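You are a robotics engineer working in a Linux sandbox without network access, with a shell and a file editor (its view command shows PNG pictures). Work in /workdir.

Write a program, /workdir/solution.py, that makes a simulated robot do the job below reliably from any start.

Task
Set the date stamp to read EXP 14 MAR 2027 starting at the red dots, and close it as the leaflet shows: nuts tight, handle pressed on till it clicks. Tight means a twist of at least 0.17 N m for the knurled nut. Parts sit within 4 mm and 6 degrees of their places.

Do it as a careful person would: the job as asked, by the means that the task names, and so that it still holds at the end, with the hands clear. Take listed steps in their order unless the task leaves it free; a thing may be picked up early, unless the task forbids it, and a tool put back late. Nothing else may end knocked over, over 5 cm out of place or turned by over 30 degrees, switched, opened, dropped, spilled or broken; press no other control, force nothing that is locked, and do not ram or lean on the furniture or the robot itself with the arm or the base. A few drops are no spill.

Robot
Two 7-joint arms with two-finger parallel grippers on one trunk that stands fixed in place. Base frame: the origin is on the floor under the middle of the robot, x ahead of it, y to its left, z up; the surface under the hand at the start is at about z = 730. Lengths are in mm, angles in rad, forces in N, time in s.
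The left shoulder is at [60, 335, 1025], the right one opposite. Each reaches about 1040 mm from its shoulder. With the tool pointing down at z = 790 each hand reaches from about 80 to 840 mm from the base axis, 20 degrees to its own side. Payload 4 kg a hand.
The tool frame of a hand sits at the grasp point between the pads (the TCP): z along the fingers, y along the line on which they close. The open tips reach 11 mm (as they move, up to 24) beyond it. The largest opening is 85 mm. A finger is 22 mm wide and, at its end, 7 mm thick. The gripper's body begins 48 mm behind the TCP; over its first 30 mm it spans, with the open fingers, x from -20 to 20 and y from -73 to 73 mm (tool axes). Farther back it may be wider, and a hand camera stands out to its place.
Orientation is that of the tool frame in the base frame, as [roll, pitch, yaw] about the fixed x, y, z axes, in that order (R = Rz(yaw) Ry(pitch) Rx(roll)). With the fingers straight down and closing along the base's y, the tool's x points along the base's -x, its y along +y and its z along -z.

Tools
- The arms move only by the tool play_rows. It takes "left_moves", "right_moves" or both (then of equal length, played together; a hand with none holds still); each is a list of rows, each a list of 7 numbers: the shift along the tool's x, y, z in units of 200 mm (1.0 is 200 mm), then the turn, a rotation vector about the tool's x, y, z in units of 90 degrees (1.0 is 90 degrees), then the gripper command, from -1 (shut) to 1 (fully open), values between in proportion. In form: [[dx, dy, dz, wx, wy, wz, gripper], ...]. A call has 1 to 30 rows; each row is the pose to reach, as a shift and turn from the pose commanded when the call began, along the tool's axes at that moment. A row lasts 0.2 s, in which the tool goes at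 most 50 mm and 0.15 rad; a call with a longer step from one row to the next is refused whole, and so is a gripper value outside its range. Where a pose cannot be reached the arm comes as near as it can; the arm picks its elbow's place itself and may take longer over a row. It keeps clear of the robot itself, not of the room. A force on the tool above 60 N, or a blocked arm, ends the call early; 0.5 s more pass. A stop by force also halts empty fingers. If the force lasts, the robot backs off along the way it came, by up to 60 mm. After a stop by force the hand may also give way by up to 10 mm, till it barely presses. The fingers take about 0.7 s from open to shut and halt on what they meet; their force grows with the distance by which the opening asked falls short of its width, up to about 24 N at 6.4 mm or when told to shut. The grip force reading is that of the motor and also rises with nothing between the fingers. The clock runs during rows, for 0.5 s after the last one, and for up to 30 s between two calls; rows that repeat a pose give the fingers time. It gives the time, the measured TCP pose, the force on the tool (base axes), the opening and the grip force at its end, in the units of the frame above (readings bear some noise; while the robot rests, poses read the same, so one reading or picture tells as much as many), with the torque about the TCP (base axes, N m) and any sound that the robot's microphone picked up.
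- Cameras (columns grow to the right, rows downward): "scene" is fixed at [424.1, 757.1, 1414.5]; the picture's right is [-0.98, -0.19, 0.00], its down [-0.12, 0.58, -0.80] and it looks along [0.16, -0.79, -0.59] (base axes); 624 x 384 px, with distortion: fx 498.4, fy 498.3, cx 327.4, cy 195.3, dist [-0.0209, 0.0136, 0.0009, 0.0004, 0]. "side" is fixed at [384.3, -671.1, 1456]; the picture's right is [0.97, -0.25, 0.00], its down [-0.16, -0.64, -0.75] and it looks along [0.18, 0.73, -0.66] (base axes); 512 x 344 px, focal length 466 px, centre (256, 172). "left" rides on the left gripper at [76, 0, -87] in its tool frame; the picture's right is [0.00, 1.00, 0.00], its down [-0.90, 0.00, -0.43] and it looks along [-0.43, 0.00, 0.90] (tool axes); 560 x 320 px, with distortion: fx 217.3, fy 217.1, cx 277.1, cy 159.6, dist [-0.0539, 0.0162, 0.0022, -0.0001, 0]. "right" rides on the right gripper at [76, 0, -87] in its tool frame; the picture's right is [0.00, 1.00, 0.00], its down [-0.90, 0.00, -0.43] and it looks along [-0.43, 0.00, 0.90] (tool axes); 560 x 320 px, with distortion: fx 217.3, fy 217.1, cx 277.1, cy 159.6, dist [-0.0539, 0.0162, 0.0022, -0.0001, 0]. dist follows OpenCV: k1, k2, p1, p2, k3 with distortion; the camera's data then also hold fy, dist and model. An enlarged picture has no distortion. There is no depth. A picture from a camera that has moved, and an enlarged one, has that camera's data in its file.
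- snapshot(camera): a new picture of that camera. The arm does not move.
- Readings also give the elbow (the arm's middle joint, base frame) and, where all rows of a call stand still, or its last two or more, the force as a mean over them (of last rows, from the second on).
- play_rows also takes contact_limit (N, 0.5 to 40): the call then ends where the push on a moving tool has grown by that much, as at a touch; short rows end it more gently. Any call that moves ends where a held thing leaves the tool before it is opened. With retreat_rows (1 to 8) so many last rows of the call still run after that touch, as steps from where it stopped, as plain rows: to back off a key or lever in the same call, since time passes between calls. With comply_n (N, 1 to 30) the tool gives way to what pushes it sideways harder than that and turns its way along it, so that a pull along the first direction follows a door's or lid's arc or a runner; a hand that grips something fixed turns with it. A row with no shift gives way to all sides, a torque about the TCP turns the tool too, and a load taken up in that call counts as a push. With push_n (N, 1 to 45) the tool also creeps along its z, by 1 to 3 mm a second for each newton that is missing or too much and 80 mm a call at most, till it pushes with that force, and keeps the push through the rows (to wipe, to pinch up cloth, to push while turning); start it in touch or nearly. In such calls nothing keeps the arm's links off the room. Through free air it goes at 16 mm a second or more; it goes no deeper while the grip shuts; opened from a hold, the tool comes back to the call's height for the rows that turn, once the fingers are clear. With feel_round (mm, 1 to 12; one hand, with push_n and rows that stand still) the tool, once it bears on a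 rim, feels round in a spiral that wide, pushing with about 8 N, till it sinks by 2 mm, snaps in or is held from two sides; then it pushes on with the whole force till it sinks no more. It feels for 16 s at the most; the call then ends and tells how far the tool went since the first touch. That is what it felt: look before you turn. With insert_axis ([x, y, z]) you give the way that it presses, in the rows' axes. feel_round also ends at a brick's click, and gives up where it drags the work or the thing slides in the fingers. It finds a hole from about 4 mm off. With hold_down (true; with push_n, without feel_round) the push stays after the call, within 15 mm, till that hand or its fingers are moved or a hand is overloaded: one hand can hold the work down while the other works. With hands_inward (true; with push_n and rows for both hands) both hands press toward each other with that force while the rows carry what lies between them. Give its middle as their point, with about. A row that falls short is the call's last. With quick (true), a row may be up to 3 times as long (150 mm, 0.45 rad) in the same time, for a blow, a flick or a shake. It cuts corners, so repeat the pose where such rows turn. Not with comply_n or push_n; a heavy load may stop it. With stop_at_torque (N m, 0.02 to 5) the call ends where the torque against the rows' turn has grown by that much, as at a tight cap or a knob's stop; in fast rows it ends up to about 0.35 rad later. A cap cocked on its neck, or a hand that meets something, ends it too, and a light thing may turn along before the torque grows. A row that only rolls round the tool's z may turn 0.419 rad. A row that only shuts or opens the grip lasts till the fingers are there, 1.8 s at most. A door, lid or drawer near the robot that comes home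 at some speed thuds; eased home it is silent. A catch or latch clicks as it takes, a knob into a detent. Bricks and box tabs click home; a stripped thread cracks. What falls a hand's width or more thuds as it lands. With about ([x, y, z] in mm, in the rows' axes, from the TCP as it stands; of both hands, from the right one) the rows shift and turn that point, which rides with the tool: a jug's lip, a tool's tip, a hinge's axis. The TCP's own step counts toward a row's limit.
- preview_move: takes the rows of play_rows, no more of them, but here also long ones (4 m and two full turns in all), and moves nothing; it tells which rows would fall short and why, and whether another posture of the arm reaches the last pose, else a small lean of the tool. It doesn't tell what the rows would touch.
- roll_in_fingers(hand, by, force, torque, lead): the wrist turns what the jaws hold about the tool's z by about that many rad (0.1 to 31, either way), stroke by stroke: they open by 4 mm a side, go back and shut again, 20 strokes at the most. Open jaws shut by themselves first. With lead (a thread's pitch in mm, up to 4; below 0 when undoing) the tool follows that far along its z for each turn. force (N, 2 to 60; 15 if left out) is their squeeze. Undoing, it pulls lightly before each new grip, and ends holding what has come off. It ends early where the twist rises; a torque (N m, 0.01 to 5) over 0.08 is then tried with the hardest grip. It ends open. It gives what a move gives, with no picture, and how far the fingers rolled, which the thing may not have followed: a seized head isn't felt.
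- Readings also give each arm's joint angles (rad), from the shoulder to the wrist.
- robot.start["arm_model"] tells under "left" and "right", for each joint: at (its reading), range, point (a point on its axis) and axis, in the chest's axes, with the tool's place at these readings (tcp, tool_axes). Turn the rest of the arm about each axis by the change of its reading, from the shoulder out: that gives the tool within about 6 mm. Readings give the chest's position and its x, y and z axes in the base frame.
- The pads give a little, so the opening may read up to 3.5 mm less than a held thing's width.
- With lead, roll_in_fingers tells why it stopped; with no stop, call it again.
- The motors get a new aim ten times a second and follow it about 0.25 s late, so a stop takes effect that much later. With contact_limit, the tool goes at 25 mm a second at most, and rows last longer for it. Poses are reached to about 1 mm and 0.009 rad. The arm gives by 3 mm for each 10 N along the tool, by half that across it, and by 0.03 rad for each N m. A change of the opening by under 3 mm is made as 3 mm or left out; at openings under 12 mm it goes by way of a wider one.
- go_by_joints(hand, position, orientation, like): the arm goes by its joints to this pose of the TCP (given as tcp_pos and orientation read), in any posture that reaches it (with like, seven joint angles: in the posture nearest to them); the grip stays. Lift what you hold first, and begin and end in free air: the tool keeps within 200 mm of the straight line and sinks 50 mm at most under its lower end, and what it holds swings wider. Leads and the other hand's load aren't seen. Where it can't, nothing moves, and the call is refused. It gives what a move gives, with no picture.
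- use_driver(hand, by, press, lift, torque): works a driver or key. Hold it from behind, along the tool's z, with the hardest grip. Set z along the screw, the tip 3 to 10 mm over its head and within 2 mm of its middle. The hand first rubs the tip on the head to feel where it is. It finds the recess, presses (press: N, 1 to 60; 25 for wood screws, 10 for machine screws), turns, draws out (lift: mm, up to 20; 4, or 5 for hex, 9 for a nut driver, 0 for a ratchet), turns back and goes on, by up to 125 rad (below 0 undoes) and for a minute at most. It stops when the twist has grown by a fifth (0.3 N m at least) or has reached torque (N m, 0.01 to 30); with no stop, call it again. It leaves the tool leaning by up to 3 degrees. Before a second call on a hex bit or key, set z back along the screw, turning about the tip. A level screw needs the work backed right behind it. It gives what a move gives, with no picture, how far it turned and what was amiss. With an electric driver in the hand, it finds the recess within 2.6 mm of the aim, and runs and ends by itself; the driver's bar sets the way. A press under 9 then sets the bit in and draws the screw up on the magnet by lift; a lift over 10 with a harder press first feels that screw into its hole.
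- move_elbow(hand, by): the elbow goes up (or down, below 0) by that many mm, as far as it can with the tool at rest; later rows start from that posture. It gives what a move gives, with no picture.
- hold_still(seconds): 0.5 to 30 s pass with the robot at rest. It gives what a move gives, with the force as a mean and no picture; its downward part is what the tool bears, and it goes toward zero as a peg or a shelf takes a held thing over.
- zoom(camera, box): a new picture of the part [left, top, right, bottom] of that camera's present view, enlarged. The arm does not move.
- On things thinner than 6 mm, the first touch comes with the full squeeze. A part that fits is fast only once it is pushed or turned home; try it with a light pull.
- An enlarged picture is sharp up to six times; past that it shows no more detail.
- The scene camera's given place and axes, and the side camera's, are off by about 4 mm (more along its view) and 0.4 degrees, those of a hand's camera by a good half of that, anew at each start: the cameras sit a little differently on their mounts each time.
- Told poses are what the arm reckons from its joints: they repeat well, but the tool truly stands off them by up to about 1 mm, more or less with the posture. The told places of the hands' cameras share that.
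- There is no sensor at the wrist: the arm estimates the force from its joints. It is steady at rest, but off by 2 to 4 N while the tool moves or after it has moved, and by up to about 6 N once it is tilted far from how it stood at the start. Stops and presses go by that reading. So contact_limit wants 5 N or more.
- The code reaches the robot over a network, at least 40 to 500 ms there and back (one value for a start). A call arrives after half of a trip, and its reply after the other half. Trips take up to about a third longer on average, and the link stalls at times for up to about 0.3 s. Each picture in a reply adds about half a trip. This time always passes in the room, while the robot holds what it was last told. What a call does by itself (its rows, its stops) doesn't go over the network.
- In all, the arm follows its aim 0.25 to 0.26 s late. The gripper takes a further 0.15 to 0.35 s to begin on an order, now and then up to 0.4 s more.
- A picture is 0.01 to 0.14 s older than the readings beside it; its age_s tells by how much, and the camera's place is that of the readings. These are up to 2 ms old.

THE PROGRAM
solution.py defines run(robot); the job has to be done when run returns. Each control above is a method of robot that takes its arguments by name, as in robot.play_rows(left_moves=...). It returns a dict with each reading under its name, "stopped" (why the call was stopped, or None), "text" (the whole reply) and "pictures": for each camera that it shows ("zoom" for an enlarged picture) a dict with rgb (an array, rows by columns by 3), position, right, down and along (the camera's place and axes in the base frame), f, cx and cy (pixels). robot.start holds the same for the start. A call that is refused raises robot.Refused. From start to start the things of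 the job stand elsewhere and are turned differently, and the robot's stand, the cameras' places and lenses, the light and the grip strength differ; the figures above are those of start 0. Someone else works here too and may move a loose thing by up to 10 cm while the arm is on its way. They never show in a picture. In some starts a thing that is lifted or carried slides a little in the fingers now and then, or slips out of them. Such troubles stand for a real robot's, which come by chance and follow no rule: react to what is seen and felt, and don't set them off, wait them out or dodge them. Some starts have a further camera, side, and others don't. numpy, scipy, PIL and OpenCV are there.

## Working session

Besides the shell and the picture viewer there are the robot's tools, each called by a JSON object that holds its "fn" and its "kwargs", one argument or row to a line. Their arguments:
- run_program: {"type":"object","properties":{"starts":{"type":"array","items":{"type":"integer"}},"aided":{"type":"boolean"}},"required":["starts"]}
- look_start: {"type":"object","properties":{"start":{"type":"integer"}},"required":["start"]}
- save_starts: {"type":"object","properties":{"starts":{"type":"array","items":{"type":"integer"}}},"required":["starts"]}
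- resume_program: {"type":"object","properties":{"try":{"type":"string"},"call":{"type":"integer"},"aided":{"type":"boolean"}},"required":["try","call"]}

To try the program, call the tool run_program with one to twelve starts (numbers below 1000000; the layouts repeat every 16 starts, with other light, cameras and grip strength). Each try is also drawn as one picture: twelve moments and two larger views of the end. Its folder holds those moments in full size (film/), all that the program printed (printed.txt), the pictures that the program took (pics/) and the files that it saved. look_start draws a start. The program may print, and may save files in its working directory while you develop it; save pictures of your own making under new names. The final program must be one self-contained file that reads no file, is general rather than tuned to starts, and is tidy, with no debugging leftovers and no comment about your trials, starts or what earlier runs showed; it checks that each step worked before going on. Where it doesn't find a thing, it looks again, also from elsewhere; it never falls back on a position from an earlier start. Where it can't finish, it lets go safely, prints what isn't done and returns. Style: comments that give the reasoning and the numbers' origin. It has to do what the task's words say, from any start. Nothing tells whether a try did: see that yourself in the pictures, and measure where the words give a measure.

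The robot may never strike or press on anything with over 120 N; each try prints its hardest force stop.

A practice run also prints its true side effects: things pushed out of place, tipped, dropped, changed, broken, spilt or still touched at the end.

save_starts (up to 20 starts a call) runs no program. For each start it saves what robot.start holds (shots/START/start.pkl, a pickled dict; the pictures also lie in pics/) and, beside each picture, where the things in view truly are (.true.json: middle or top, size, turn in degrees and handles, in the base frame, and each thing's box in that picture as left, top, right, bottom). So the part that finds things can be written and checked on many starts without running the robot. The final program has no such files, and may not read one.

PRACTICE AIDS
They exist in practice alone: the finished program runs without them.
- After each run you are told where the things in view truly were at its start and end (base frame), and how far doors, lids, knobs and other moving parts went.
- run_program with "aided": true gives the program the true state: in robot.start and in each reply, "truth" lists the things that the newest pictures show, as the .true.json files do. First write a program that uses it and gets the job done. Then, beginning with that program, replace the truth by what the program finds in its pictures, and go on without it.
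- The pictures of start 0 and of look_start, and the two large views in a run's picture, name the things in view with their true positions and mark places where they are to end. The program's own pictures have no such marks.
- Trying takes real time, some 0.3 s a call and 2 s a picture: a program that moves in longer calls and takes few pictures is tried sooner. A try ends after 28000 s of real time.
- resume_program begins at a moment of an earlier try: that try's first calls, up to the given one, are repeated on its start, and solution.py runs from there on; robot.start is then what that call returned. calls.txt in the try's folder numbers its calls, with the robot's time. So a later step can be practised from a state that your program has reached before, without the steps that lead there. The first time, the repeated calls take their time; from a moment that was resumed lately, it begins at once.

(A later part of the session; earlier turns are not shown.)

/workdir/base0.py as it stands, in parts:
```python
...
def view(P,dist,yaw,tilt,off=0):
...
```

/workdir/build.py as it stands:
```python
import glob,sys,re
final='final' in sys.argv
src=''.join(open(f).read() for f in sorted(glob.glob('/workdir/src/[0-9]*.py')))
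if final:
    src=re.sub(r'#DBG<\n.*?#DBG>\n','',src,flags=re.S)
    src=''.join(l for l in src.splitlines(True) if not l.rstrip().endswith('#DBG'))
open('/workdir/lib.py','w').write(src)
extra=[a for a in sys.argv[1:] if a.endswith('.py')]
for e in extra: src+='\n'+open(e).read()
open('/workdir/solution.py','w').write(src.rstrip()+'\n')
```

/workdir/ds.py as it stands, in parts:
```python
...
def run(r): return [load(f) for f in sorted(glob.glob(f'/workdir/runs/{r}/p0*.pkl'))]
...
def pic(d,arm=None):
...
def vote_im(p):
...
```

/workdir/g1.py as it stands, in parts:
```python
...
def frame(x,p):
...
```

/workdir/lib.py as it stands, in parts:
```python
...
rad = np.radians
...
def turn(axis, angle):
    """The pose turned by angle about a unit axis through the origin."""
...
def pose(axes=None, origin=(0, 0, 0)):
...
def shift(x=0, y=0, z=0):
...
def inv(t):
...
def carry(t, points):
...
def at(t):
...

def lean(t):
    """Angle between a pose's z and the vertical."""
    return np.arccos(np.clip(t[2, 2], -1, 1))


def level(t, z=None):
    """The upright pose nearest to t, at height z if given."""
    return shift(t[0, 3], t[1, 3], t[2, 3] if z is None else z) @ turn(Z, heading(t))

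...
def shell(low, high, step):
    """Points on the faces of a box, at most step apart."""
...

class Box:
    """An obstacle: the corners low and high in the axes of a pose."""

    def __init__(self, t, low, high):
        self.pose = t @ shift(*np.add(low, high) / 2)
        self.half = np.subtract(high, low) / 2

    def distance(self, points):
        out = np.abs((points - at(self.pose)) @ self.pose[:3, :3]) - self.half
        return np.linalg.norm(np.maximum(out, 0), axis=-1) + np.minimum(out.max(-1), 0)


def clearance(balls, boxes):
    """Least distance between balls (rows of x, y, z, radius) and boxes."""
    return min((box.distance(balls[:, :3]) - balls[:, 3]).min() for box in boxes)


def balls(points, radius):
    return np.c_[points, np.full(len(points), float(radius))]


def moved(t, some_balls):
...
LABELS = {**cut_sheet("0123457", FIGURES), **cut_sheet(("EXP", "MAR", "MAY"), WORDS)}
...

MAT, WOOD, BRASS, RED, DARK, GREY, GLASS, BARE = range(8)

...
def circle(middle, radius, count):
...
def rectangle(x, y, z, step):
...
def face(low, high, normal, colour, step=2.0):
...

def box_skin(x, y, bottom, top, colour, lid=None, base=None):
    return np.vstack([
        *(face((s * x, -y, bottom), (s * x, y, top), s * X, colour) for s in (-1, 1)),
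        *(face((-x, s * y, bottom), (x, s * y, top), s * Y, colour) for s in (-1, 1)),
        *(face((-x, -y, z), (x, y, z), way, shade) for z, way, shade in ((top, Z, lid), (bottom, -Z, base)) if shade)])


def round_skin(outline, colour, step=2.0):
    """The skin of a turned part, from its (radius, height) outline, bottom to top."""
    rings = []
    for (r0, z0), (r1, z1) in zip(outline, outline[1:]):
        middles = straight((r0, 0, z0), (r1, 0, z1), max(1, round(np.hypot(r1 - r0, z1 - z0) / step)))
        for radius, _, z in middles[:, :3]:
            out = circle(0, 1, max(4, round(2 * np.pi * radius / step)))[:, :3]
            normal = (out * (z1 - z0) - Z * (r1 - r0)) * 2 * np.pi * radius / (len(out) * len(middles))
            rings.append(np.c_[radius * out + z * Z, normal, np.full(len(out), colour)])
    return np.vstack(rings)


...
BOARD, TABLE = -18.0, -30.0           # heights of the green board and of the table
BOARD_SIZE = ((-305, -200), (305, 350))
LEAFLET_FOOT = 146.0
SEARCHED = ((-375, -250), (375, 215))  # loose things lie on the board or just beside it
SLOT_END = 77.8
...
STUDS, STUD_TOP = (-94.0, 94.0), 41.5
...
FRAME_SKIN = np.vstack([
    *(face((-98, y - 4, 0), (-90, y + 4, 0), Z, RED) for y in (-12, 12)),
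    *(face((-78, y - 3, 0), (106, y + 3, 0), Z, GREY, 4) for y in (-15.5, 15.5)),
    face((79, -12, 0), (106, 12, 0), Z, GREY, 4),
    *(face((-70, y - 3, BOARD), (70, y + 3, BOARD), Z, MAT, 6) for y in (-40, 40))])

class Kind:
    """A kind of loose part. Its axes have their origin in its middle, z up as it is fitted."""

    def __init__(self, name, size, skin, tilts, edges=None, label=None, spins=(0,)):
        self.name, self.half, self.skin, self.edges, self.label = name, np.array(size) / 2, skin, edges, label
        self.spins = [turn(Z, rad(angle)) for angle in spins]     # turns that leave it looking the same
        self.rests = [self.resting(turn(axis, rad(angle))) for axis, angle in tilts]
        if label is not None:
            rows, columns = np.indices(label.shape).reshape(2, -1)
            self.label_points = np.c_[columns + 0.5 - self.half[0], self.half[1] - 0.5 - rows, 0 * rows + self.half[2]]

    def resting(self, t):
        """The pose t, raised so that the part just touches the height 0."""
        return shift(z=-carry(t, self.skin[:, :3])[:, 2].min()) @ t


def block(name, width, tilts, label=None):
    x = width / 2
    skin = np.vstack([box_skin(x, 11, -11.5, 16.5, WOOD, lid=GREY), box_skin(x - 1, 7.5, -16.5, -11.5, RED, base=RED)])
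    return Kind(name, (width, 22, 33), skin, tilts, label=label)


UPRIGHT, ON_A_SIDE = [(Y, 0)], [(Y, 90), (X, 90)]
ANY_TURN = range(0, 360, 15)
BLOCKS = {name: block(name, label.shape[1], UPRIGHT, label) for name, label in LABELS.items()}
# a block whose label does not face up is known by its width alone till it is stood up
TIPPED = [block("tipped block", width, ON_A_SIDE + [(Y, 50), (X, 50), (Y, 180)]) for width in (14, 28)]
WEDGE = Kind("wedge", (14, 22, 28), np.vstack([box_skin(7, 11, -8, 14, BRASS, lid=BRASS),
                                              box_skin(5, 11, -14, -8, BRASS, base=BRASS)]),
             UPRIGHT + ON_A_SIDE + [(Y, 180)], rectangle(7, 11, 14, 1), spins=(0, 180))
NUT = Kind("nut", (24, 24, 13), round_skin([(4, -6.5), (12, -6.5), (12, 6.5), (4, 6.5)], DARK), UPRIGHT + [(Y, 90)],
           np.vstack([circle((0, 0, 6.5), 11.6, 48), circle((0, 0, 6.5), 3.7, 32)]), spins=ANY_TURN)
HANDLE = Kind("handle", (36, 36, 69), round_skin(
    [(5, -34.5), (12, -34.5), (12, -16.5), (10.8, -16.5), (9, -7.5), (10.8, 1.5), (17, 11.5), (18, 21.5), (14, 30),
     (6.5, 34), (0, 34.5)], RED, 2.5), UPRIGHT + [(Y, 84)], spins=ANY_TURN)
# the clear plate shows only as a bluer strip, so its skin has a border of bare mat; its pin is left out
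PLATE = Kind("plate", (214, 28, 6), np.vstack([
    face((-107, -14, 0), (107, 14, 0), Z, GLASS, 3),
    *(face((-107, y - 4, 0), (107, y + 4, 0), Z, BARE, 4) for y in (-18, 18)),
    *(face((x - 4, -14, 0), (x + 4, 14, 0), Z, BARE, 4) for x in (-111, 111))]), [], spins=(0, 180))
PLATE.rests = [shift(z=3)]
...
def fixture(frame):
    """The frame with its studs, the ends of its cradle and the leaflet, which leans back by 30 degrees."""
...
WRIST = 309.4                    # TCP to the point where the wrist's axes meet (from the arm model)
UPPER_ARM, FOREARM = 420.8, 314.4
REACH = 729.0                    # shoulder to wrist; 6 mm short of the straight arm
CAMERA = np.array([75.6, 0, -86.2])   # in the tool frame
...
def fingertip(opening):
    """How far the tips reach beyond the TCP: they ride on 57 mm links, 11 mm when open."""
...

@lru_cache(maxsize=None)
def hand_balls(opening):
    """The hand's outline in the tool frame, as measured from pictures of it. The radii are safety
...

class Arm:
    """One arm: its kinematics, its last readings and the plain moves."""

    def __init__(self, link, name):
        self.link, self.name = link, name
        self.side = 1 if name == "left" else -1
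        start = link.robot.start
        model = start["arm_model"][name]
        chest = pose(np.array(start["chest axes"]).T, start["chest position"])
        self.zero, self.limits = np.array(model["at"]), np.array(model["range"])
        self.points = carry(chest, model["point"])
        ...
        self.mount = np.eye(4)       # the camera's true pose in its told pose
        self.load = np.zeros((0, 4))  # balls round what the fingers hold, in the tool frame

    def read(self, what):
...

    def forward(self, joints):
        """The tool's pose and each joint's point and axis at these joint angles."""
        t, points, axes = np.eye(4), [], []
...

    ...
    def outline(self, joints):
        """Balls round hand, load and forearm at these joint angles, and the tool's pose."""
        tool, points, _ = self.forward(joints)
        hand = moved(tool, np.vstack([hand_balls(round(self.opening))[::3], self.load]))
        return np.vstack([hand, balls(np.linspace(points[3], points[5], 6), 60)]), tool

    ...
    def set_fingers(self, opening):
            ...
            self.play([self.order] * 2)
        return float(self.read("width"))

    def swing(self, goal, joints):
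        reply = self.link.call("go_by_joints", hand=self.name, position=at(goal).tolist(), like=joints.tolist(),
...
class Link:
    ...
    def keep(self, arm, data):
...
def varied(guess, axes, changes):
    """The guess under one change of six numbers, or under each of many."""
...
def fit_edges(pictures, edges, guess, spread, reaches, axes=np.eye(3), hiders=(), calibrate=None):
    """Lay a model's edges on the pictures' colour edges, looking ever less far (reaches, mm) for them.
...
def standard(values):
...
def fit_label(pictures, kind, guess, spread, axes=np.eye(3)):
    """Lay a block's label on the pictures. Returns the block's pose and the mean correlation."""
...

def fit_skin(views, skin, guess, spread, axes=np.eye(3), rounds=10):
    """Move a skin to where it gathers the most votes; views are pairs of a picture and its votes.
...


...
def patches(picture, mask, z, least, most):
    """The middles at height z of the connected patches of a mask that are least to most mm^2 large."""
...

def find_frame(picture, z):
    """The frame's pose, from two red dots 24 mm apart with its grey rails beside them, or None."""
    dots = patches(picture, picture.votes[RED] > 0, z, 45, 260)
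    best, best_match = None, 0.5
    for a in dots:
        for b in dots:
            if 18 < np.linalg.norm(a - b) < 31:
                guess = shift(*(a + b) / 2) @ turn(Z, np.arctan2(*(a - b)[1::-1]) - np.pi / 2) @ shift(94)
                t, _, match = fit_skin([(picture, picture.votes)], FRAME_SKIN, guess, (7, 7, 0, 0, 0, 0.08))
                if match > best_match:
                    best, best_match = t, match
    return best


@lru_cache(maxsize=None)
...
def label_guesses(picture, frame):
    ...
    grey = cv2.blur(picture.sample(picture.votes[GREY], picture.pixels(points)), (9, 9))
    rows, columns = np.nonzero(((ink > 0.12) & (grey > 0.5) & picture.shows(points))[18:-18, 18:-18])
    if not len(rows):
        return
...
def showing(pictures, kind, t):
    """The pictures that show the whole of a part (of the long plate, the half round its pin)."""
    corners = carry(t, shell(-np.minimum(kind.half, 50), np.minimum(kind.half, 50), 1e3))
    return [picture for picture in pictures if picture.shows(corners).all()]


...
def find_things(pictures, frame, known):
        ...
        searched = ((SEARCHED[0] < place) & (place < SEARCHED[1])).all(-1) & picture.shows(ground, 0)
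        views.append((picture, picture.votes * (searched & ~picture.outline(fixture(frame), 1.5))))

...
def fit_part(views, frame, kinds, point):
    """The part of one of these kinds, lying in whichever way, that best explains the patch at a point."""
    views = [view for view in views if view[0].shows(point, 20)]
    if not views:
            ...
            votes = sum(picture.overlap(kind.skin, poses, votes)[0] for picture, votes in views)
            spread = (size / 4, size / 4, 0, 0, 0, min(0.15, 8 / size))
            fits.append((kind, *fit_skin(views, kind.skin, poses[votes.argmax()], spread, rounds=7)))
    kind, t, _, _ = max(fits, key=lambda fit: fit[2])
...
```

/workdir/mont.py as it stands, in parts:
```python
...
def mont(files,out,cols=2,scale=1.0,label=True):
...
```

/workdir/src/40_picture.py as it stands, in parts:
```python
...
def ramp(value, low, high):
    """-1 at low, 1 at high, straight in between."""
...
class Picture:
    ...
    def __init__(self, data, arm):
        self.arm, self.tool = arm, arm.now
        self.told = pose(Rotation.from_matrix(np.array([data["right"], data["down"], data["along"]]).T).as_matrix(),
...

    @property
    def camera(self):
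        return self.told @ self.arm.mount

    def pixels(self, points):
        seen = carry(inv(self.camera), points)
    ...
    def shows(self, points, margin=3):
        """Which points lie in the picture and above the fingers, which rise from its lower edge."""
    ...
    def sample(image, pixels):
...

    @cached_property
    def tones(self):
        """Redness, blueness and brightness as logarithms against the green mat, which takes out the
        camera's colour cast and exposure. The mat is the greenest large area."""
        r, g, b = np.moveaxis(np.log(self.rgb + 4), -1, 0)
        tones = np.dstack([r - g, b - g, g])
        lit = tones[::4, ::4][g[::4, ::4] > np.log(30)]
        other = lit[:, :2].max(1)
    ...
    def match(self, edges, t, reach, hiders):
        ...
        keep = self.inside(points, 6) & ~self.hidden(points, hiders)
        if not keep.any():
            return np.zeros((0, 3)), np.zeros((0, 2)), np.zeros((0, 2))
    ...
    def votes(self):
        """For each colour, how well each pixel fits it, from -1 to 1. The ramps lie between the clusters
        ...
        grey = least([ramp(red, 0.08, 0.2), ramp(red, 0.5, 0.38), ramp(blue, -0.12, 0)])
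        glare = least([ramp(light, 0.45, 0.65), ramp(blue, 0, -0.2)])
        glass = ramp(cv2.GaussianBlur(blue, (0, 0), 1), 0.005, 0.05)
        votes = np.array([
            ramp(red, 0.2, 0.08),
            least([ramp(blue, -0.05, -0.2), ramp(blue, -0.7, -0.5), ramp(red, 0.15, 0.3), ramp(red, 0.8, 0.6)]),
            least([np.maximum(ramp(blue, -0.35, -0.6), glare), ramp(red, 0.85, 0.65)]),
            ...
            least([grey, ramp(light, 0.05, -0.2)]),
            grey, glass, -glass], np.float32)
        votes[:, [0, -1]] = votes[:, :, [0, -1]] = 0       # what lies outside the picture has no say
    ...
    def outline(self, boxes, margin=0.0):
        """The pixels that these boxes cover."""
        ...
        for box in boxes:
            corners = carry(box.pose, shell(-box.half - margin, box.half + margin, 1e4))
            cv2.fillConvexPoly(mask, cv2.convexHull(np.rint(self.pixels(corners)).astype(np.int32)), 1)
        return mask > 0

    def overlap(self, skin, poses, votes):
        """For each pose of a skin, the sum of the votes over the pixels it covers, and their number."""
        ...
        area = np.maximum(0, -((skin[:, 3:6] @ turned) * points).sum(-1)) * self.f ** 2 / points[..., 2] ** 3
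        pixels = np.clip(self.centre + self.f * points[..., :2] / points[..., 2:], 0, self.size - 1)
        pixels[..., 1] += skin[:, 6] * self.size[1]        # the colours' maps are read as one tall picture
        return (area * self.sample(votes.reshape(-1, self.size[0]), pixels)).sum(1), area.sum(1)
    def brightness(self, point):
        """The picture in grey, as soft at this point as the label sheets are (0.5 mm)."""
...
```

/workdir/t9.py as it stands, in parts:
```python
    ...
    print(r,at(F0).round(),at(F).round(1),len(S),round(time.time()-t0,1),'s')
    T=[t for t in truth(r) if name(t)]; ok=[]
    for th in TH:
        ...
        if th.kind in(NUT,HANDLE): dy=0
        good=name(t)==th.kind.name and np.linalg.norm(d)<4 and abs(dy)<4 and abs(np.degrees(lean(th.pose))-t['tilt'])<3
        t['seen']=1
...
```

View /workdir/v/a.png

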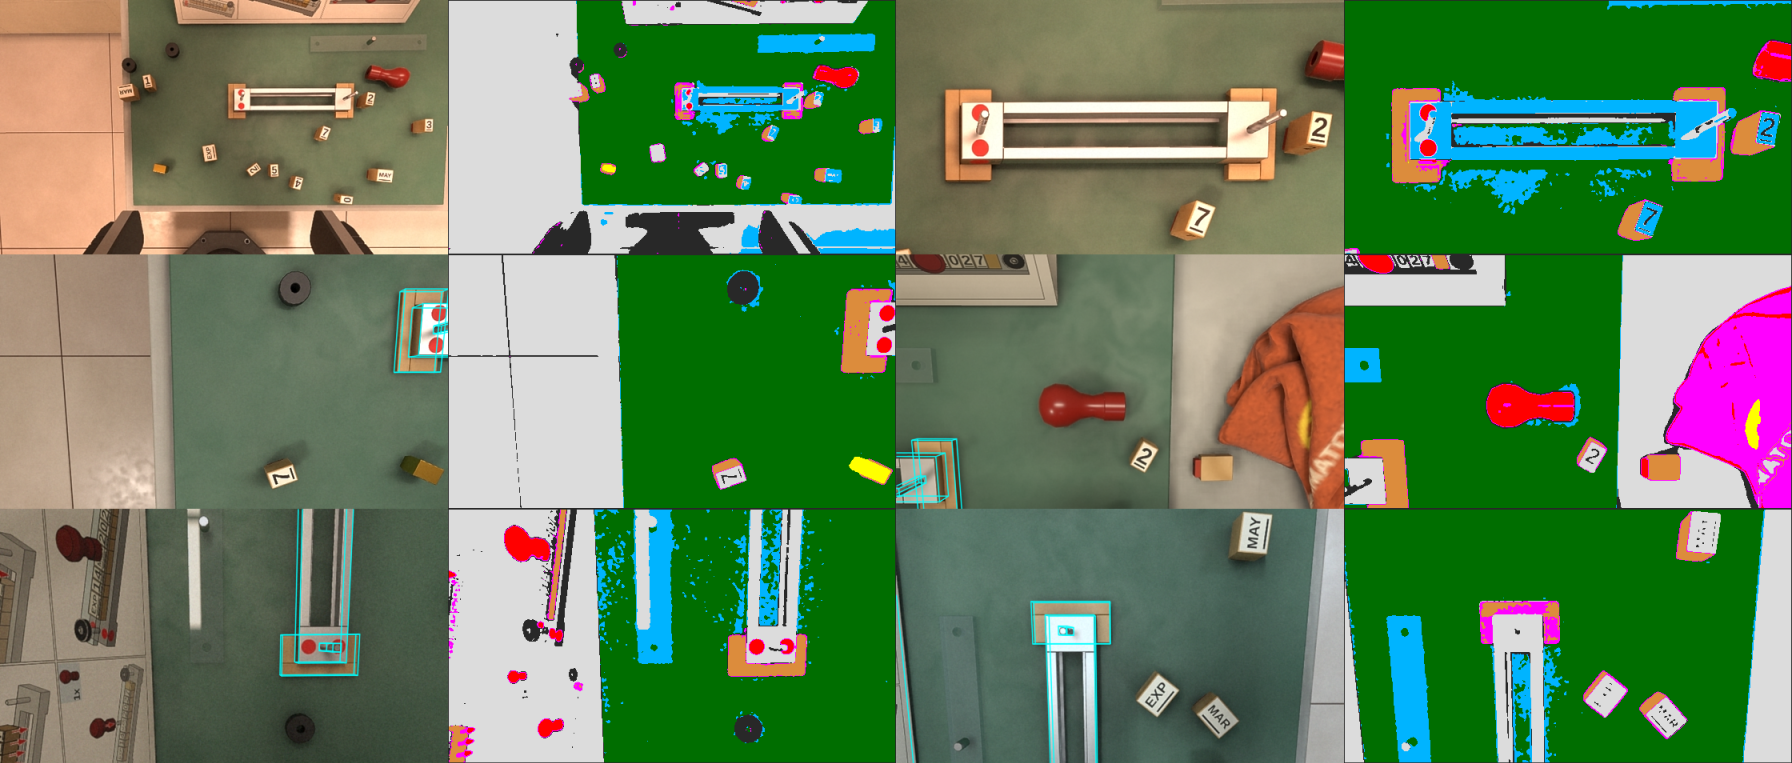

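```bash
cd /workdir && python3 - <<'E'
def sub(f,*pairs):
    s=open(f).read()
    for a,b in zip(pairs[::2],pairs[1::2]):
        assert s.count(a)==1,(f,a,s.count(a)); s=s.replace(a,b)
    open(f,'w').write(s)
open('ed.py','w').write('''def sub(f,*pairs):
    f='/workdir/src/'+[n for n in __import__('os').listdir('/workdir/src') if n.startswith(f)][0]
    s=open(f).read()
    for a,b in zip(pairs[::2],pairs[1::2]):
        assert s.count(a)==1,(f,a,s.count(a)); s=s.replace(a,b)
    open(f,'w').write(s)
def cut(f,a,b,new):
    """replace from the start of a up to the start of b (None = end)"""
    f='/workdir/src/'+[n for n in __import__('os').listdir('/workdir/src') if n.startswith(f)][0]
    s=open(f).read(); assert s.count(a)==1,(f,a,s.count(a)); i=s.index(a); j=len(s) if b is None else s.index(b,i+1)
    open(f,'w').write(s[:i]+new+s[j:])
''')
from ed import sub,cut
cut('10','class Box:','def balls(','''class Box:
    """An obstacle: the corners low and high in the axes of a pose, grown by a margin."""

    def __init__(self, t, low, high, margin=0.0):
        self.pose = t @ shift(*np.add(low, high) / 2)
        self.half = np.subtract(high, low) / 2 + margin

    def distance(self, points):
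        out = np.abs((points - at(self.pose)) @ self.pose[:3, :3]) - self.half
        return np.linalg.norm(np.maximum(out, 0), axis=-1) + np.minimum(out.max(-1), 0)


def clearance(some_balls, boxes):
    """Least distance between balls (rows of x, y, z, radius) and boxes."""
    return min((box.distance(some_balls[:, :3]) - some_balls[:, 3]).min() for box in boxes)


''')
sub('10','''def lean(t):
    """Angle between a pose's z and the vertical."""
    return np.arccos(np.clip(t[2, 2], -1, 1))
''','''def lean(t):
    """Angle between a pose's z and the vertical."""
    return np.arccos(np.clip(t[2, 2], -1, 1))


def raised(t, by):
    return shift(z=by) @ t
''')
cut('30','@lru_cache(maxsize=None)\ndef hand_balls','class Arm:','''def finger_boxes(opening):
    """Pad, its backing, knuckle and links of the finger on the +y side, as measured in pictures of them."""
    tip, inner = fingertip(opening), opening / 2
    return [((-11, inner, tip - 38), (11, inner + 7.5, tip)),
            ((-7, inner + 7.5, tip - 38), (7, inner + 14.5, tip - 6)),
            ((-15, inner + 2, tip - 55), (15, inner + 30, tip - 40)),
            ((-18, 20, -90), (18, max(62, inner + 30), tip - 65))]


@lru_cache(maxsize=None)
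def hand_balls(opening):
    """The hand's outline in the tool frame. The radii are safety margins: small at the pads, which
    have to come close to things."""
    finger = np.vstack([balls(shell(*box, step), radius) for box, step, radius
                        in zip(finger_boxes(opening), (7.5, 8, 15, 22), (1, 1, 4, 7))])
    return np.vstack([
        finger, finger * (1, -1, 1, 1),
        balls(shell((-18, -24, -80), (18, 24, -50), 18), 4),           # palm
        balls(shell((-55, -19, -120), (-35, 19, -83), 20), 7),         # box opposite the camera
        balls(shell((68, -21, -115), (99, 21, -84), 21), 7),           # camera
        balls(shell((40, -45, -162), (78, 45, -143), 30), 10),         # housing on the wrist
        balls([(0, 0, z) for z in (-115, -145, -180, -215)], 47),
        balls([(0, 0, z) for z in (-260, -WRIST)], 68)])


''')
sub('30','hand_balls(round(self.opening))[::3], self.load]))','hand_balls(round(self.width)), self.load]))',
 'np.linspace(points[3], points[5], 6), 60)]), tool','np.linspace(points[3], points[5], 6), 60)])',
 '"""Balls round hand, load and forearm at these joint angles, and the tool\'s pose."""','"""Balls round hand, load and forearm at these joint angles."""',
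 '''    def forward(self''','''    @property
    def width(self):
        return float(self.read("width"))

    def forward(self''','return float(self.read("width"))\n\n    def swing','return self.width\n\n    def swing',
 'REACH = 729.0                    # shoulder to wrist; 6 mm short of the straight arm','REACH = 731.0                    # shoulder to wrist; 4 mm short of the straight arm',
 '''        self.load = np.zeros((0, 4))  # balls round what the fingers hold, in the tool frame
''','''        self.held = None             # the Thing in the fingers, its pose in the tool frame
''','''        hand = moved(tool, np.vstack([hand_balls(round(self.width)), self.load]))
''','''        load = [moved(self.held.pose, self.held.kind.balls)] if self.held else []
        hand = moved(tool, np.vstack([hand_balls(round(self.width)), *load]))
''')
sub('40','self.arm, self.tool = arm, arm.now','self.arm, self.tool, self.opening = arm, arm.now, arm.width',
 '''        glare = least(''','''        white = ramp(self.rgb.min(2), 170, 200)           # so bright that the camera cuts off its colour
        glare = least(''','''            ramp(red, 0.2, 0.08),
''','''            least([ramp(red, 0.2, 0.08), -white]),
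''','grey, glass, -glass], np.float32)','np.maximum(grey, white), glass], np.float32) * self.free',
 '''    def overlap(''','''    @cached_property
    def free(self):
        """The pixels that the hand's own fingers leave free."""
        return ~self.outline([Box(self.tool @ side, *box, margin) for side in (np.eye(4), turn(Z, np.pi))
                              for box, margin in zip(finger_boxes(self.opening), (0.5, 1.5, 4, 4))])

    def overlap(''','''        if not keep.any():''','''        keep[keep] = self.free[tuple(self.pixels(points[keep]).astype(int).T[::-1])]
        if not keep.any():''','''            cv2.fillConvexPoly(mask, cv2.convexHull(np.rint(self.pixels(corners)).astype(np.int32)), 1)''',
 '''            corners = corners[carry(inv(self.camera), corners)[:, 2] > 10]       # those in front of the lens
            if len(corners) > 2:
                cv2.fillConvexPoly(mask, cv2.convexHull(np.rint(self.pixels(corners)).astype(np.int32)), 1)''',
 'shell(-box.half - margin, box.half + margin, 1e4))','shell(-box.half - margin, box.half + margin, 40))')
sub('20','MAT, WOOD, BRASS, RED, DARK, GREY, GLASS, BARE = range(8)','MAT, WOOD, BRASS, RED, DARK, GREY, GLASS = range(7)',
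 'SEARCHED = ((-375, -250), (375, 215))','SEARCHED = ((-375, -250), (375, 300))')
cut('20','def box_skin','def round_skin','''def box_skin(x, y, bottom, top, colour, lid=None, base=None, step=2.0):
    ends = [(z, way, shade) for z, way, shade in ((top, Z, lid), (bottom, -Z, base)) if shade is not None]
    return np.vstack([*(face((s * x, -y, bottom), (s * x, y, top), s * X, colour, step) for s in (-1, 1)),
                      *(face((-x, s * y, bottom), (x, s * y, top), s * Y, colour, step) for s in (-1, 1)),
                      *(face((-x, -y, z), (x, y, z), way, shade, step) for z, way, shade in ends)])


''')
cut('20','class Kind:',None,'''class Kind:
    """A kind of loose part. Its axes have their origin in its middle, z up as it is fitted.
    solids: the corners of boxes round it. tilts: the ways it can lie. spins: the turns about z that
    leave it the same. sides: where the pads can take it, as the turn about z, the width between the
    pads and the corners of the face or line that they touch. slant: how many degrees the tool may lean
    when it fits the part."""

    def __init__(self, name, solids, skin, tilts, sides, spins=(0,), slant=20, edges=None, label=None):
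        self.name, self.solids, self.skin, self.sides, self.slant = name, solids, skin, sides, slant
        self.edges, self.label, self.half = edges, label, np.abs(skin[:, :3]).max(0)
        self.spins = np.array([turn(Z, rad(angle)) for angle in spins])
        self.rests = [self.resting(turn(axis, rad(angle))) for axis, angle in tilts]
        self.balls = balls(np.vstack([shell(*solid, 8) for solid in solids]), 1)
        if label is not None:
            rows, columns = np.indices(label.shape).reshape(2, -1)
            self.label_points = np.c_[columns + 0.5 - self.half[0], self.half[1] - 0.5 - rows, 0 * rows + self.half[2]]

    def resting(self, t):
        """The pose t, raised so that the part just touches the height 0."""
        return raised(t, -carry(t, self.skin[:, :3])[:, 2].min())


def block(name, width, tilts, label=None):
    """A wooden block on a red rubber foot."""
    x = width / 2
    skin = np.vstack([box_skin(x, 11, -11.5, 16.5, WOOD, lid=GREY), box_skin(x - 1, 7.5, -16.5, -11.5, RED, base=RED)])
    return Kind(name, [((-x, -11, -16.5), (x, 11, 16.5))], skin, tilts, label=label,
                sides=[(0, 22, (-x, 0, -11.5), (x, 0, 16.5)), (90, width, (-11, 0, -11.5), (11, 0, 16.5))])


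UPRIGHT, ON_A_SIDE, ON_ITS_HEAD = [(Y, 0)], [(Y, 90), (X, 90)], [(Y, 180)]
ANY_TURN = range(0, 360, 15)
BLOCKS = {name: block(name, label.shape[1], UPRIGHT, label) for name, label in LABELS.items()}
# a block whose label does not face up is known by its width alone till it is stood up
TIPPED = [block("tipped block", width, ON_A_SIDE + ON_ITS_HEAD) for width in (14, 28)]
WEDGE = Kind("wedge", [((-7, -11, -14), (7, 11, 14))],
             np.vstack([box_skin(7, 11, -8, 14, BRASS, lid=BRASS), box_skin(5, 11, -14, -8, BRASS, base=BRASS)]),
             UPRIGHT + ON_A_SIDE, [(0, 22, (-7, 0, -14), (7, 0, 14)), (90, 14, (-11, 0, -8), (11, 0, 14))],
             spins=(0, 180), edges=rectangle(7, 11, 14, 1))
NUT = Kind("nut", [((-12, -12, -6.5), (12, 12, 6.5))], round_skin([(4, -6.5), (12, -6.5), (12, 6.5), (4, 6.5)], DARK),
           UPRIGHT + [(Y, 90)], [(0, 24, (0, 0, -6.5), (0, 0, 6.5))], spins=ANY_TURN, slant=0,
           edges=np.vstack([circle((0, 0, 6.5), 11.6, 48), circle((0, 0, 6.5), 3.7, 32)]))
HANDLE = Kind("handle", [((-12, -12, -34.5), (12, 12, 4)), ((-18, -18, 4), (18, 18, 34.5))],
              round_skin([(5, -34.5), (12, -34.5), (12, -16.5), (10.8, -16.5), (9, -7.5), (10.8, 1.5), (17, 11.5),
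                          (18, 21.5), (14, 30), (6.5, 34), (0, 34.5)], RED, 2.5),
              UPRIGHT + [(Y, 84)], [(0, 36, (0, 0, 14), (0, 0, 26))], spins=ANY_TURN)
PIN_TOP = 23.0                        # in the plate's axes
# the plate is too thin to pinch off the board, so it is taken by its pin
PLATE = Kind("plate", [((-107, -14, -3), (107, 14, 3)), ((-4, -4, 3), (4, 4, PIN_TOP))],
             box_skin(107, 14, -3, 3, GLASS, lid=GLASS, base=GLASS, step=3), UPRIGHT,
             [(90, 8, (0, 0, 3), (0, 0, PIN_TOP))], spins=(0, 180), slant=30)


class Thing:
    """A part where it was last seen, and how well it matched the pictures."""

    def __init__(self, kind, t, match=1.0):
        self.kind, self.pose, self.match = kind, t, match

    def boxes(self, margin=0.0):
        return [Box(self.pose, *solid, margin) for solid in self.kind.solids]


def stamp_frame(frame, margin=0.0):
    """The frame, its studs and the two ends of its cradle."""
    return [Box(frame, (-107, -19.5, BOARD), (107, 19.5, 0), margin),
            *(Box(frame, (x - 3, -3, 0), (x + 3, 3, STUD_TOP), margin) for x in STUDS),
            *(Box(frame, (x - 17, -32, BOARD), (x + 17, 32, -8), margin) for x in (-101, 101))]


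def leaflet(frame, margin=0.0):
    """Its stand is on the board behind the frame; it leans back by 30 degrees."""
    return Box(frame @ shift(0, LEAFLET_FOOT, BOARD) @ turn(X, rad(-30)), (-212, 0, 0), (212, 40, 308), margin)


def on_board(frame, points):
    place = carry(inv(frame), points)[..., :2]
    return ((BOARD_SIZE[0] < place) & (place < BOARD_SIZE[1])).all(-1)


def floor(frame, point):
    """The height of what a thing at this point stands on."""
    return frame[2, 3] + (BOARD if on_board(frame, point) else TABLE)
''')
cut('45','def fit_skin(',None,'''def climb(score, guess, spread, axes, rounds, count=96):
    """The pose that scores most. Each round tries many poses and narrows down on the best twelve."""
    random = np.random.default_rng(0)
    middle, scatter = np.zeros(6), np.diag(spread)
    for _ in range(rounds):
        tries = middle + random.standard_normal((count, len(scatter))) @ scatter
        best = tries[np.argsort(score(varied(guess, axes, tries)))[-12:]]
        middle, scatter = best.mean(0), np.vstack([(best - middle) / np.sqrt(12) * 0.85, 0.3 * scatter])
    return varied(guess, axes, middle)


def fit_skin(views, skin, guess, spread, axes=np.eye(3), rounds=10):
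    """Move a skin to where it gathers the most votes; views are pairs of a picture and its votes.
    Returns the pose, its votes and their mean."""
    t = climb(lambda poses: sum(picture.overlap(skin, poses, votes)[0] for picture, votes in views),
              guess, spread, axes, rounds)
    total, area = sum(np.ravel(picture.overlap(skin, t[None], votes)) for picture, votes in views)
    return t, total, total / max(area, 1)


def refit(pictures, kind, guess, spread, axes=np.eye(3)):
    """A part's exact pose near a guess, as a Thing, or None if the pictures do not show it there."""
    spread = np.array(spread, float)
    if kind.label is not None:
        t, match = fit_label(pictures, kind, guess, spread / 2, axes)
        if match < 0.85:      # too far off for that: search more widely first
            picture, label = pictures[0], standard(kind.label.ravel())
            image = picture.brightness(at(guess))
            t = climb(lambda poses: standard(picture.sample(image, picture.pixels(
                kind.label_points @ poses[:, :3, :3].transpose(0, 2, 1) + poses[:, None, :3, 3]))) @ label,
                guess, 1.5 * spread, axes, 6, 800)
            t, match = fit_label(pictures, kind, t, spread / 2, axes)
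        return Thing(kind, t, match) if match > 0.8 else None
    t, _, match = fit_skin([(picture, picture.votes) for picture in pictures], kind.skin, guess, spread, axes, 14)
    if kind.edges is not None and lean(guess) < 0.6:
        # mirror-like brass and the dark nut show their tops' edges better than their colours
        t, share = max((fit_edges(pictures, kind.edges, start, spread, (2.5, 1.5, 1, 0.7), axes) for start in (t, guess)),
                       key=lambda fit: fit[1])
        return Thing(kind, t, share) if share > 0.6 else None
    return Thing(kind, t, match) if match > 0.25 else None
''')
sub('50','~picture.outline(fixture(frame), 1.5))))','''~picture.outline(stamp_frame(frame) + [leaflet(frame)], 1.5))))
        views[-1][1][GLASS] *= on_board(frame, ground)        # the grey table is bluer than the mat, too''',
 '''    """The pictures that show the whole of a part (of the long plate, the half round its pin)."""
    corners = carry(t, shell(-np.minimum(kind.half, 50), np.minimum(kind.half, 50), 1e3))
    return [picture for picture in pictures if picture.shows(corners).all()]
''','''    """Whether the pictures together show the whole of a part."""
    return np.any([picture.shows(carry(t, kind.balls[:, :3])) for picture in pictures], 0).all()
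''','''    views = [view for view in views if view[0].shows(point, 20)]''','''    views = [view for view in views if view[0].shows(point + kinds[0].half[0] * np.array([X, -X, Y, -Y])).any()]''',
 '''    rows, columns = np.nonzero(((ink > 0.12) & (grey > 0.5) & picture.shows(points))[18:-18, 18:-18])''',
 '''    printed = picture.sample(picture.outline([leaflet(frame)]).astype(np.float32), picture.pixels(points)) > 0
    rows, columns = np.nonzero(((ink > 0.12) & (grey > 0.5) & picture.shows(points) & ~printed)[18:-18, 18:-18])''')
E
sed -i 's/a.now=d\[.tool.\]; p=/a.now=d["tool"]; a.width=d["opening"]; p=/' ds.py
python3 build.py; sed -i 's/np.linalg.norm(d)<4 and/np.linalg.norm(d)<8 and/; s/^    T=\[t for t in truth(r) if name(t)\]; ok=\[\]/&\n    TH=[th for th in TH if th.kind.name not in ("3","5","MAY")]; T=[t for t in T if name(t) not in ("3","5","MAY")]/' t9.py; python3 t9.py
```

```text
010_start2 [693.  27. 760.] [692.3  24.4 760. ] 12 4.8 s
    ? tipped block [719. 340. 741.] 90 0.41 nearest 2 [-1.  3. -4.] 9 51
    7:0.99 1:0.98 2:0.98 MAR:0.98 0:0.99 4:0.99 EXP:0.98 handle:0.68 nut:0.78 nut:0.77 plate:0.43 MISSED ['wedge']
010_start3 [576.  45. 760.] [574.5  43.7 760. ] 12 7.0 s
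    1:0.99 MAR:0.99 2:0.98 4:0.99 0:0.99 7:0.99 2:0.99 EXP:0.99 wedge:0.51 nut:0.38 nut:0.77 MISSED ['plate', 'handle']
011_start4 [577.  42. 760.] [574.9  43.8 760. ] 12 11.0 s
    ? nut [411.  59. 754.] 90 0.44 nearest nut [ 0. -1.  6.] 0 0
    1:0.98 7:0.99 4:0.99 MAR:0.98 2:0.99 0:0.99 EXP:0.98 wedge:0.49 nut:0.52 MISSED ['2', 'plate', 'handle']
011_start5 [700. -26. 760.] [697.  -24.3 760. ] 12 4.7 s
    MAR:0.96 2:0.96 1:0.96 EXP:0.96 4:0.97 7:0.97 0:0.99 2:0.99 handle:0.66 wedge:0.53 nut:0.93 nut:0.76 MISSED ['plate']
011_start6 [698.  73. 760.] [695.2  73.4 760. ] 12 4.7 s
    7:0.99 2:0.99 0:0.99 1:0.98 4:0.98 MAR:0.97 EXP:0.98 2:0.99 handle:0.70 wedge:0.37 nut:0.53 nut:0.79 MISSED ['plate']
011_start7 [696. -27. 760.] [695.4 -26.5 760. ] 12 5.1 s
    MAR:0.98 7:0.99 4:0.99 1:0.99 2:0.99 EXP:0.99 0:0.99 2:0.99 handle:0.61 wedge:0.51 nut:0.72 nut:0.42 MISSED ['plate']
011_start8 [696. -24. 760.] [696.3 -25.  760. ] 12 9.2 s
    ? tipped block [ 702. -367.  737.] 90 0.54 nearest 4 [-0.  1.  0.] 35 90
    1:0.99 2:0.99 7:0.99 MAR:0.99 0:0.99 EXP:0.99 2:0.99 handle:0.47 nut:0.77 MISSED ['wedge', 'plate', 'nut']
011_start10 [693.  30. 760.] [695.5  28.  760. ] 12 5.1 s
    MAR:0.98 1:0.99 7:0.99 2:0.99 2:0.99 4:0.99 0:0.99 EXP:0.96 handle:0.71 wedge:0.61 nut:0.74 nut:0.73 MISSED ['plate']
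011_start12 [625.  -4. 760.] [626.1  -5.5 760. ] 12 14.1 s
    7:0.99 1:0.98 0:0.99 EXP:0.99 2:0.99 handle:0.61 nut:0.87 nut:0.72 MISSED ['4', 'MAR', '2', 'wedge', 'plate']Traceback (most recent call last):
  File "/workdir/t9.py", line 14, in <module>
    P,F,F0=setup(r); t0=time.time()
           ~~~~~^^^
  File "/workdir/t9.py", line 9, in setup
    Q=[p for p in P if p.arm.name==h and p.shows(at(F),10) and p.scale(at(F))>1.2]
                                                 ~~^^^
  File "/workdir/lib.py", line 56, in at
    return t[:3, 3]
           ~^^^^^^^
TypeError: 'NoneType' object is not subscriptable
```

```bash
cd /workdir && cat > t10.py <<'E'
from t9 import *; from mont import mont
ims=[]
def fm(p):
    im=np.clip(p.raw[...,::-1]*1.4,0,255).astype(np.uint8).copy(); cs=cv2.findContours((~p.free).astype(np.uint8),cv2.RETR_LIST,1)[0]; cv2.drawContours(im,cs,-1,(0,255,255),1); return im
P=[pic(d) for d in run('012_start5')]; ims+=[fm(p) for p in P if p.n in(13,29,33,36)]
P=[pic(d) for d in run('011_start13')]; ims+=[fm(P[0]),vote_im(P[1])]
P=[pic(d) for d in run('011_start5')]; ims+=[fm(P[7]),vote_im(P[7])]
mont(ims,'v/a.png',4,0.8)
E
python3 t10.py
```

```text
(no output)
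```

View /workdir/v/a.png

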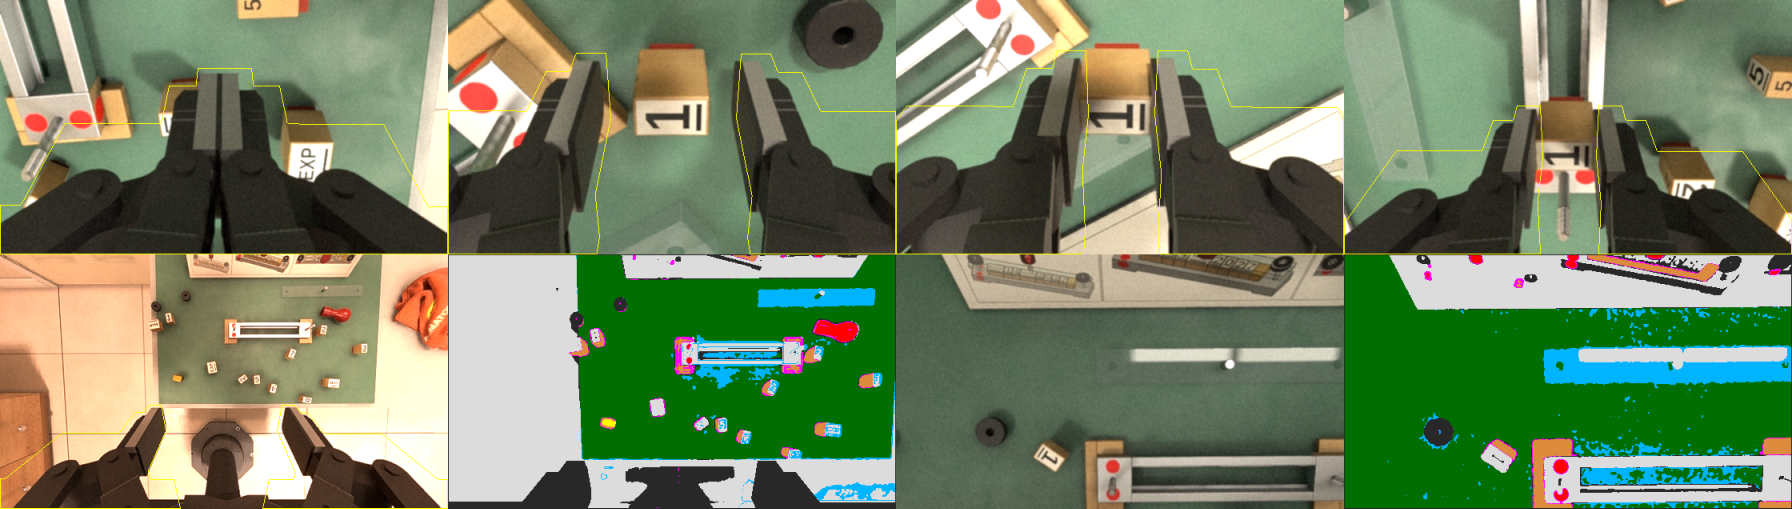

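```bash
cd /workdir && python3 - <<'E'
from ed import *
sub('40','''        pixels = np.clip(self.centre + self.f * points[..., :2] / points[..., 2:], 0, self.size - 1)
''','''        pixels = self.centre + self.f * points[..., :2] / points[..., 2:]
        area *= ((pixels > 0) & (pixels < self.size - 1)).all(-1)
''','''        votes = np.array([''','''        return self.free * np.array([''','''np.float32) * self.free
        votes[:, [0, -1]] = votes[:, :, [0, -1]] = 0       # what lies outside the picture has no say
        return votes
''','''np.float32)
''')
cut('50','def find_frame','@lru_cache','''def find_frame(picture, z):
    """The frame's pose, tried in every direction from each red spot, or None."""
    poses = np.array([shift(*spot) @ turn(Z, rad(angle)) @ shift(94, side)
                      for spot in patches(picture, picture.votes[RED] > 0, z, 20, 260)
                      for angle in range(0, 360, 4) for side in (-12, 12)])
    if len(poses):
        votes, _ = picture.overlap(FRAME_SKIN, poses, picture.votes)
        t, _, match = fit_skin([(picture, picture.votes)], FRAME_SKIN, poses[votes.argmax()], (4, 4, 0, 0, 0, 0.04))
        if match > 0.45:
            return t
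    return None


''')
sub('20','''    *(face((-98, y - 4, 0), (-90, y + 4, 0), Z, RED) for y in (-12, 12)),''','''    *(face((-98, y - 4, 0), (-90, y + 4, 0), 8 * Z, RED) for y in (-12, 12)),    # the small dots count eightfold''')
sub('50','''            spread = (size / 4, size / 4, 0, 0, 0, min(0.15, 8 / size))
            fits.append((kind, *fit_skin(views, kind.skin, poses[votes.argmax()], spread, rounds=7)))''','''            guess, spread = poses[votes.argmax()], (size / 3, min(size / 3, 8), 0, 0, 0, min(0.15, 8 / size))
            fits.append((kind, *fit_skin(views, kind.skin, guess, spread, level(guess @ inv(rest))[:3, :3], 7)))''')
E
python3 build.py; python3 t9.py
```

```text
010_start2 [694.  27. 760.] [692.7  24.3 760. ] 12 5.2 s
    ? tipped block [720. 340. 741.] 90 0.41 nearest 2 [-0.  3. -4.] 7 51
    7:0.99 1:0.98 2:0.98 MAR:0.98 0:0.99 4:0.99 EXP:0.98 handle:0.68 nut:0.78 nut:0.77 plate:0.88 MISSED ['wedge']
010_start3 [574.  45. 760.] [573.8  43.7 760. ] 12 5.5 s
    1:0.99 MAR:0.99 2:0.98 4:0.99 0:0.99 2:0.99 7:0.99 EXP:0.99 wedge:0.51 nut:0.39 nut:0.77 MISSED ['plate', 'handle']
011_start4 [577.  42. 760.] [574.9  43.8 760. ] 12 10.6 s
    ? nut [411.  59. 754.] 90 0.6 nearest nut [ 0. -1.  6.] 0 0
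    1:0.98 7:0.99 4:0.99 MAR:0.98 2:0.99 0:0.99 EXP:0.98 wedge:0.49 nut:0.71 plate:0.76 MISSED ['2', 'handle']
011_start5 [697. -25. 760.] [696.4 -24.  760. ] 12 4.3 s
    MAR:0.96 2:0.96 1:0.96 EXP:0.96 4:0.96 7:0.97 0:0.99 2:0.99 handle:0.66 wedge:0.52 nut:0.93 nut:0.76 plate:0.88 MISSED []
011_start6 [697.  72. 760.] [695.   73.3 760. ] 12 4.1 s
    7:0.99 2:0.99 0:0.99 1:0.98 4:0.98 MAR:0.97 EXP:0.98 2:0.99 handle:0.76 wedge:0.77 nut:0.79 nut:0.79 plate:0.88 MISSED []
011_start7 [694. -27. 760.] [695.  -26.5 760. ] 12 4.3 s
    MAR:0.98 7:0.99 4:0.99 1:0.99 2:0.99 EXP:0.99 0:0.99 2:0.99 handle:0.86 wedge:0.51 nut:0.72 nut:0.64 plate:0.86 MISSED []
011_start8 [696. -24. 760.] [696.3 -25.  760. ] 12 5.8 s
    ? tipped block [ 702. -367.  737.] 90 0.54 nearest 4 [-0.  1.  0.] 35 90
    1:0.99 2:0.99 7:0.99 MAR:0.99 0:0.99 EXP:0.99 2:0.99 handle:0.81 wedge:0.39 nut:0.77 nut:0.67 plate:0.86 MISSED []
011_start10 [695.  30. 760.] [695.8  28.  760. ] 12 4.6 s
    ? wedge [565. -83. 756.] 0 0.61 nearest wedge [-0.  4.  0.] -6 0
    MAR:0.98 1:0.99 7:0.99 2:0.99 2:0.99 4:0.99 0:0.99 EXP:0.96 handle:0.83 nut:0.74 nut:0.73 plate:0.92 MISSED []
011_start12 [626.  -4. 760.] [626.1  -5.5 760. ] 12 17.7 s
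    7:0.99 1:0.98 0:0.99 EXP:0.99 2:0.99 handle:0.76 nut:0.87 nut:0.72 MISSED ['4', 'MAR', '2', 'wedge', 'plate']
011_start13 [ 697. -125.  760.] [ 695.6 -125.2  760. ] 12 5.2 s
    EXP:0.97 1:0.99 MAR:0.98 7:0.99 2:0.99 4:0.99 0:0.99 2:0.99 handle:0.82 wedge:0.38 nut:0.90 nut:0.84 plate:0.93 MISSED []
```

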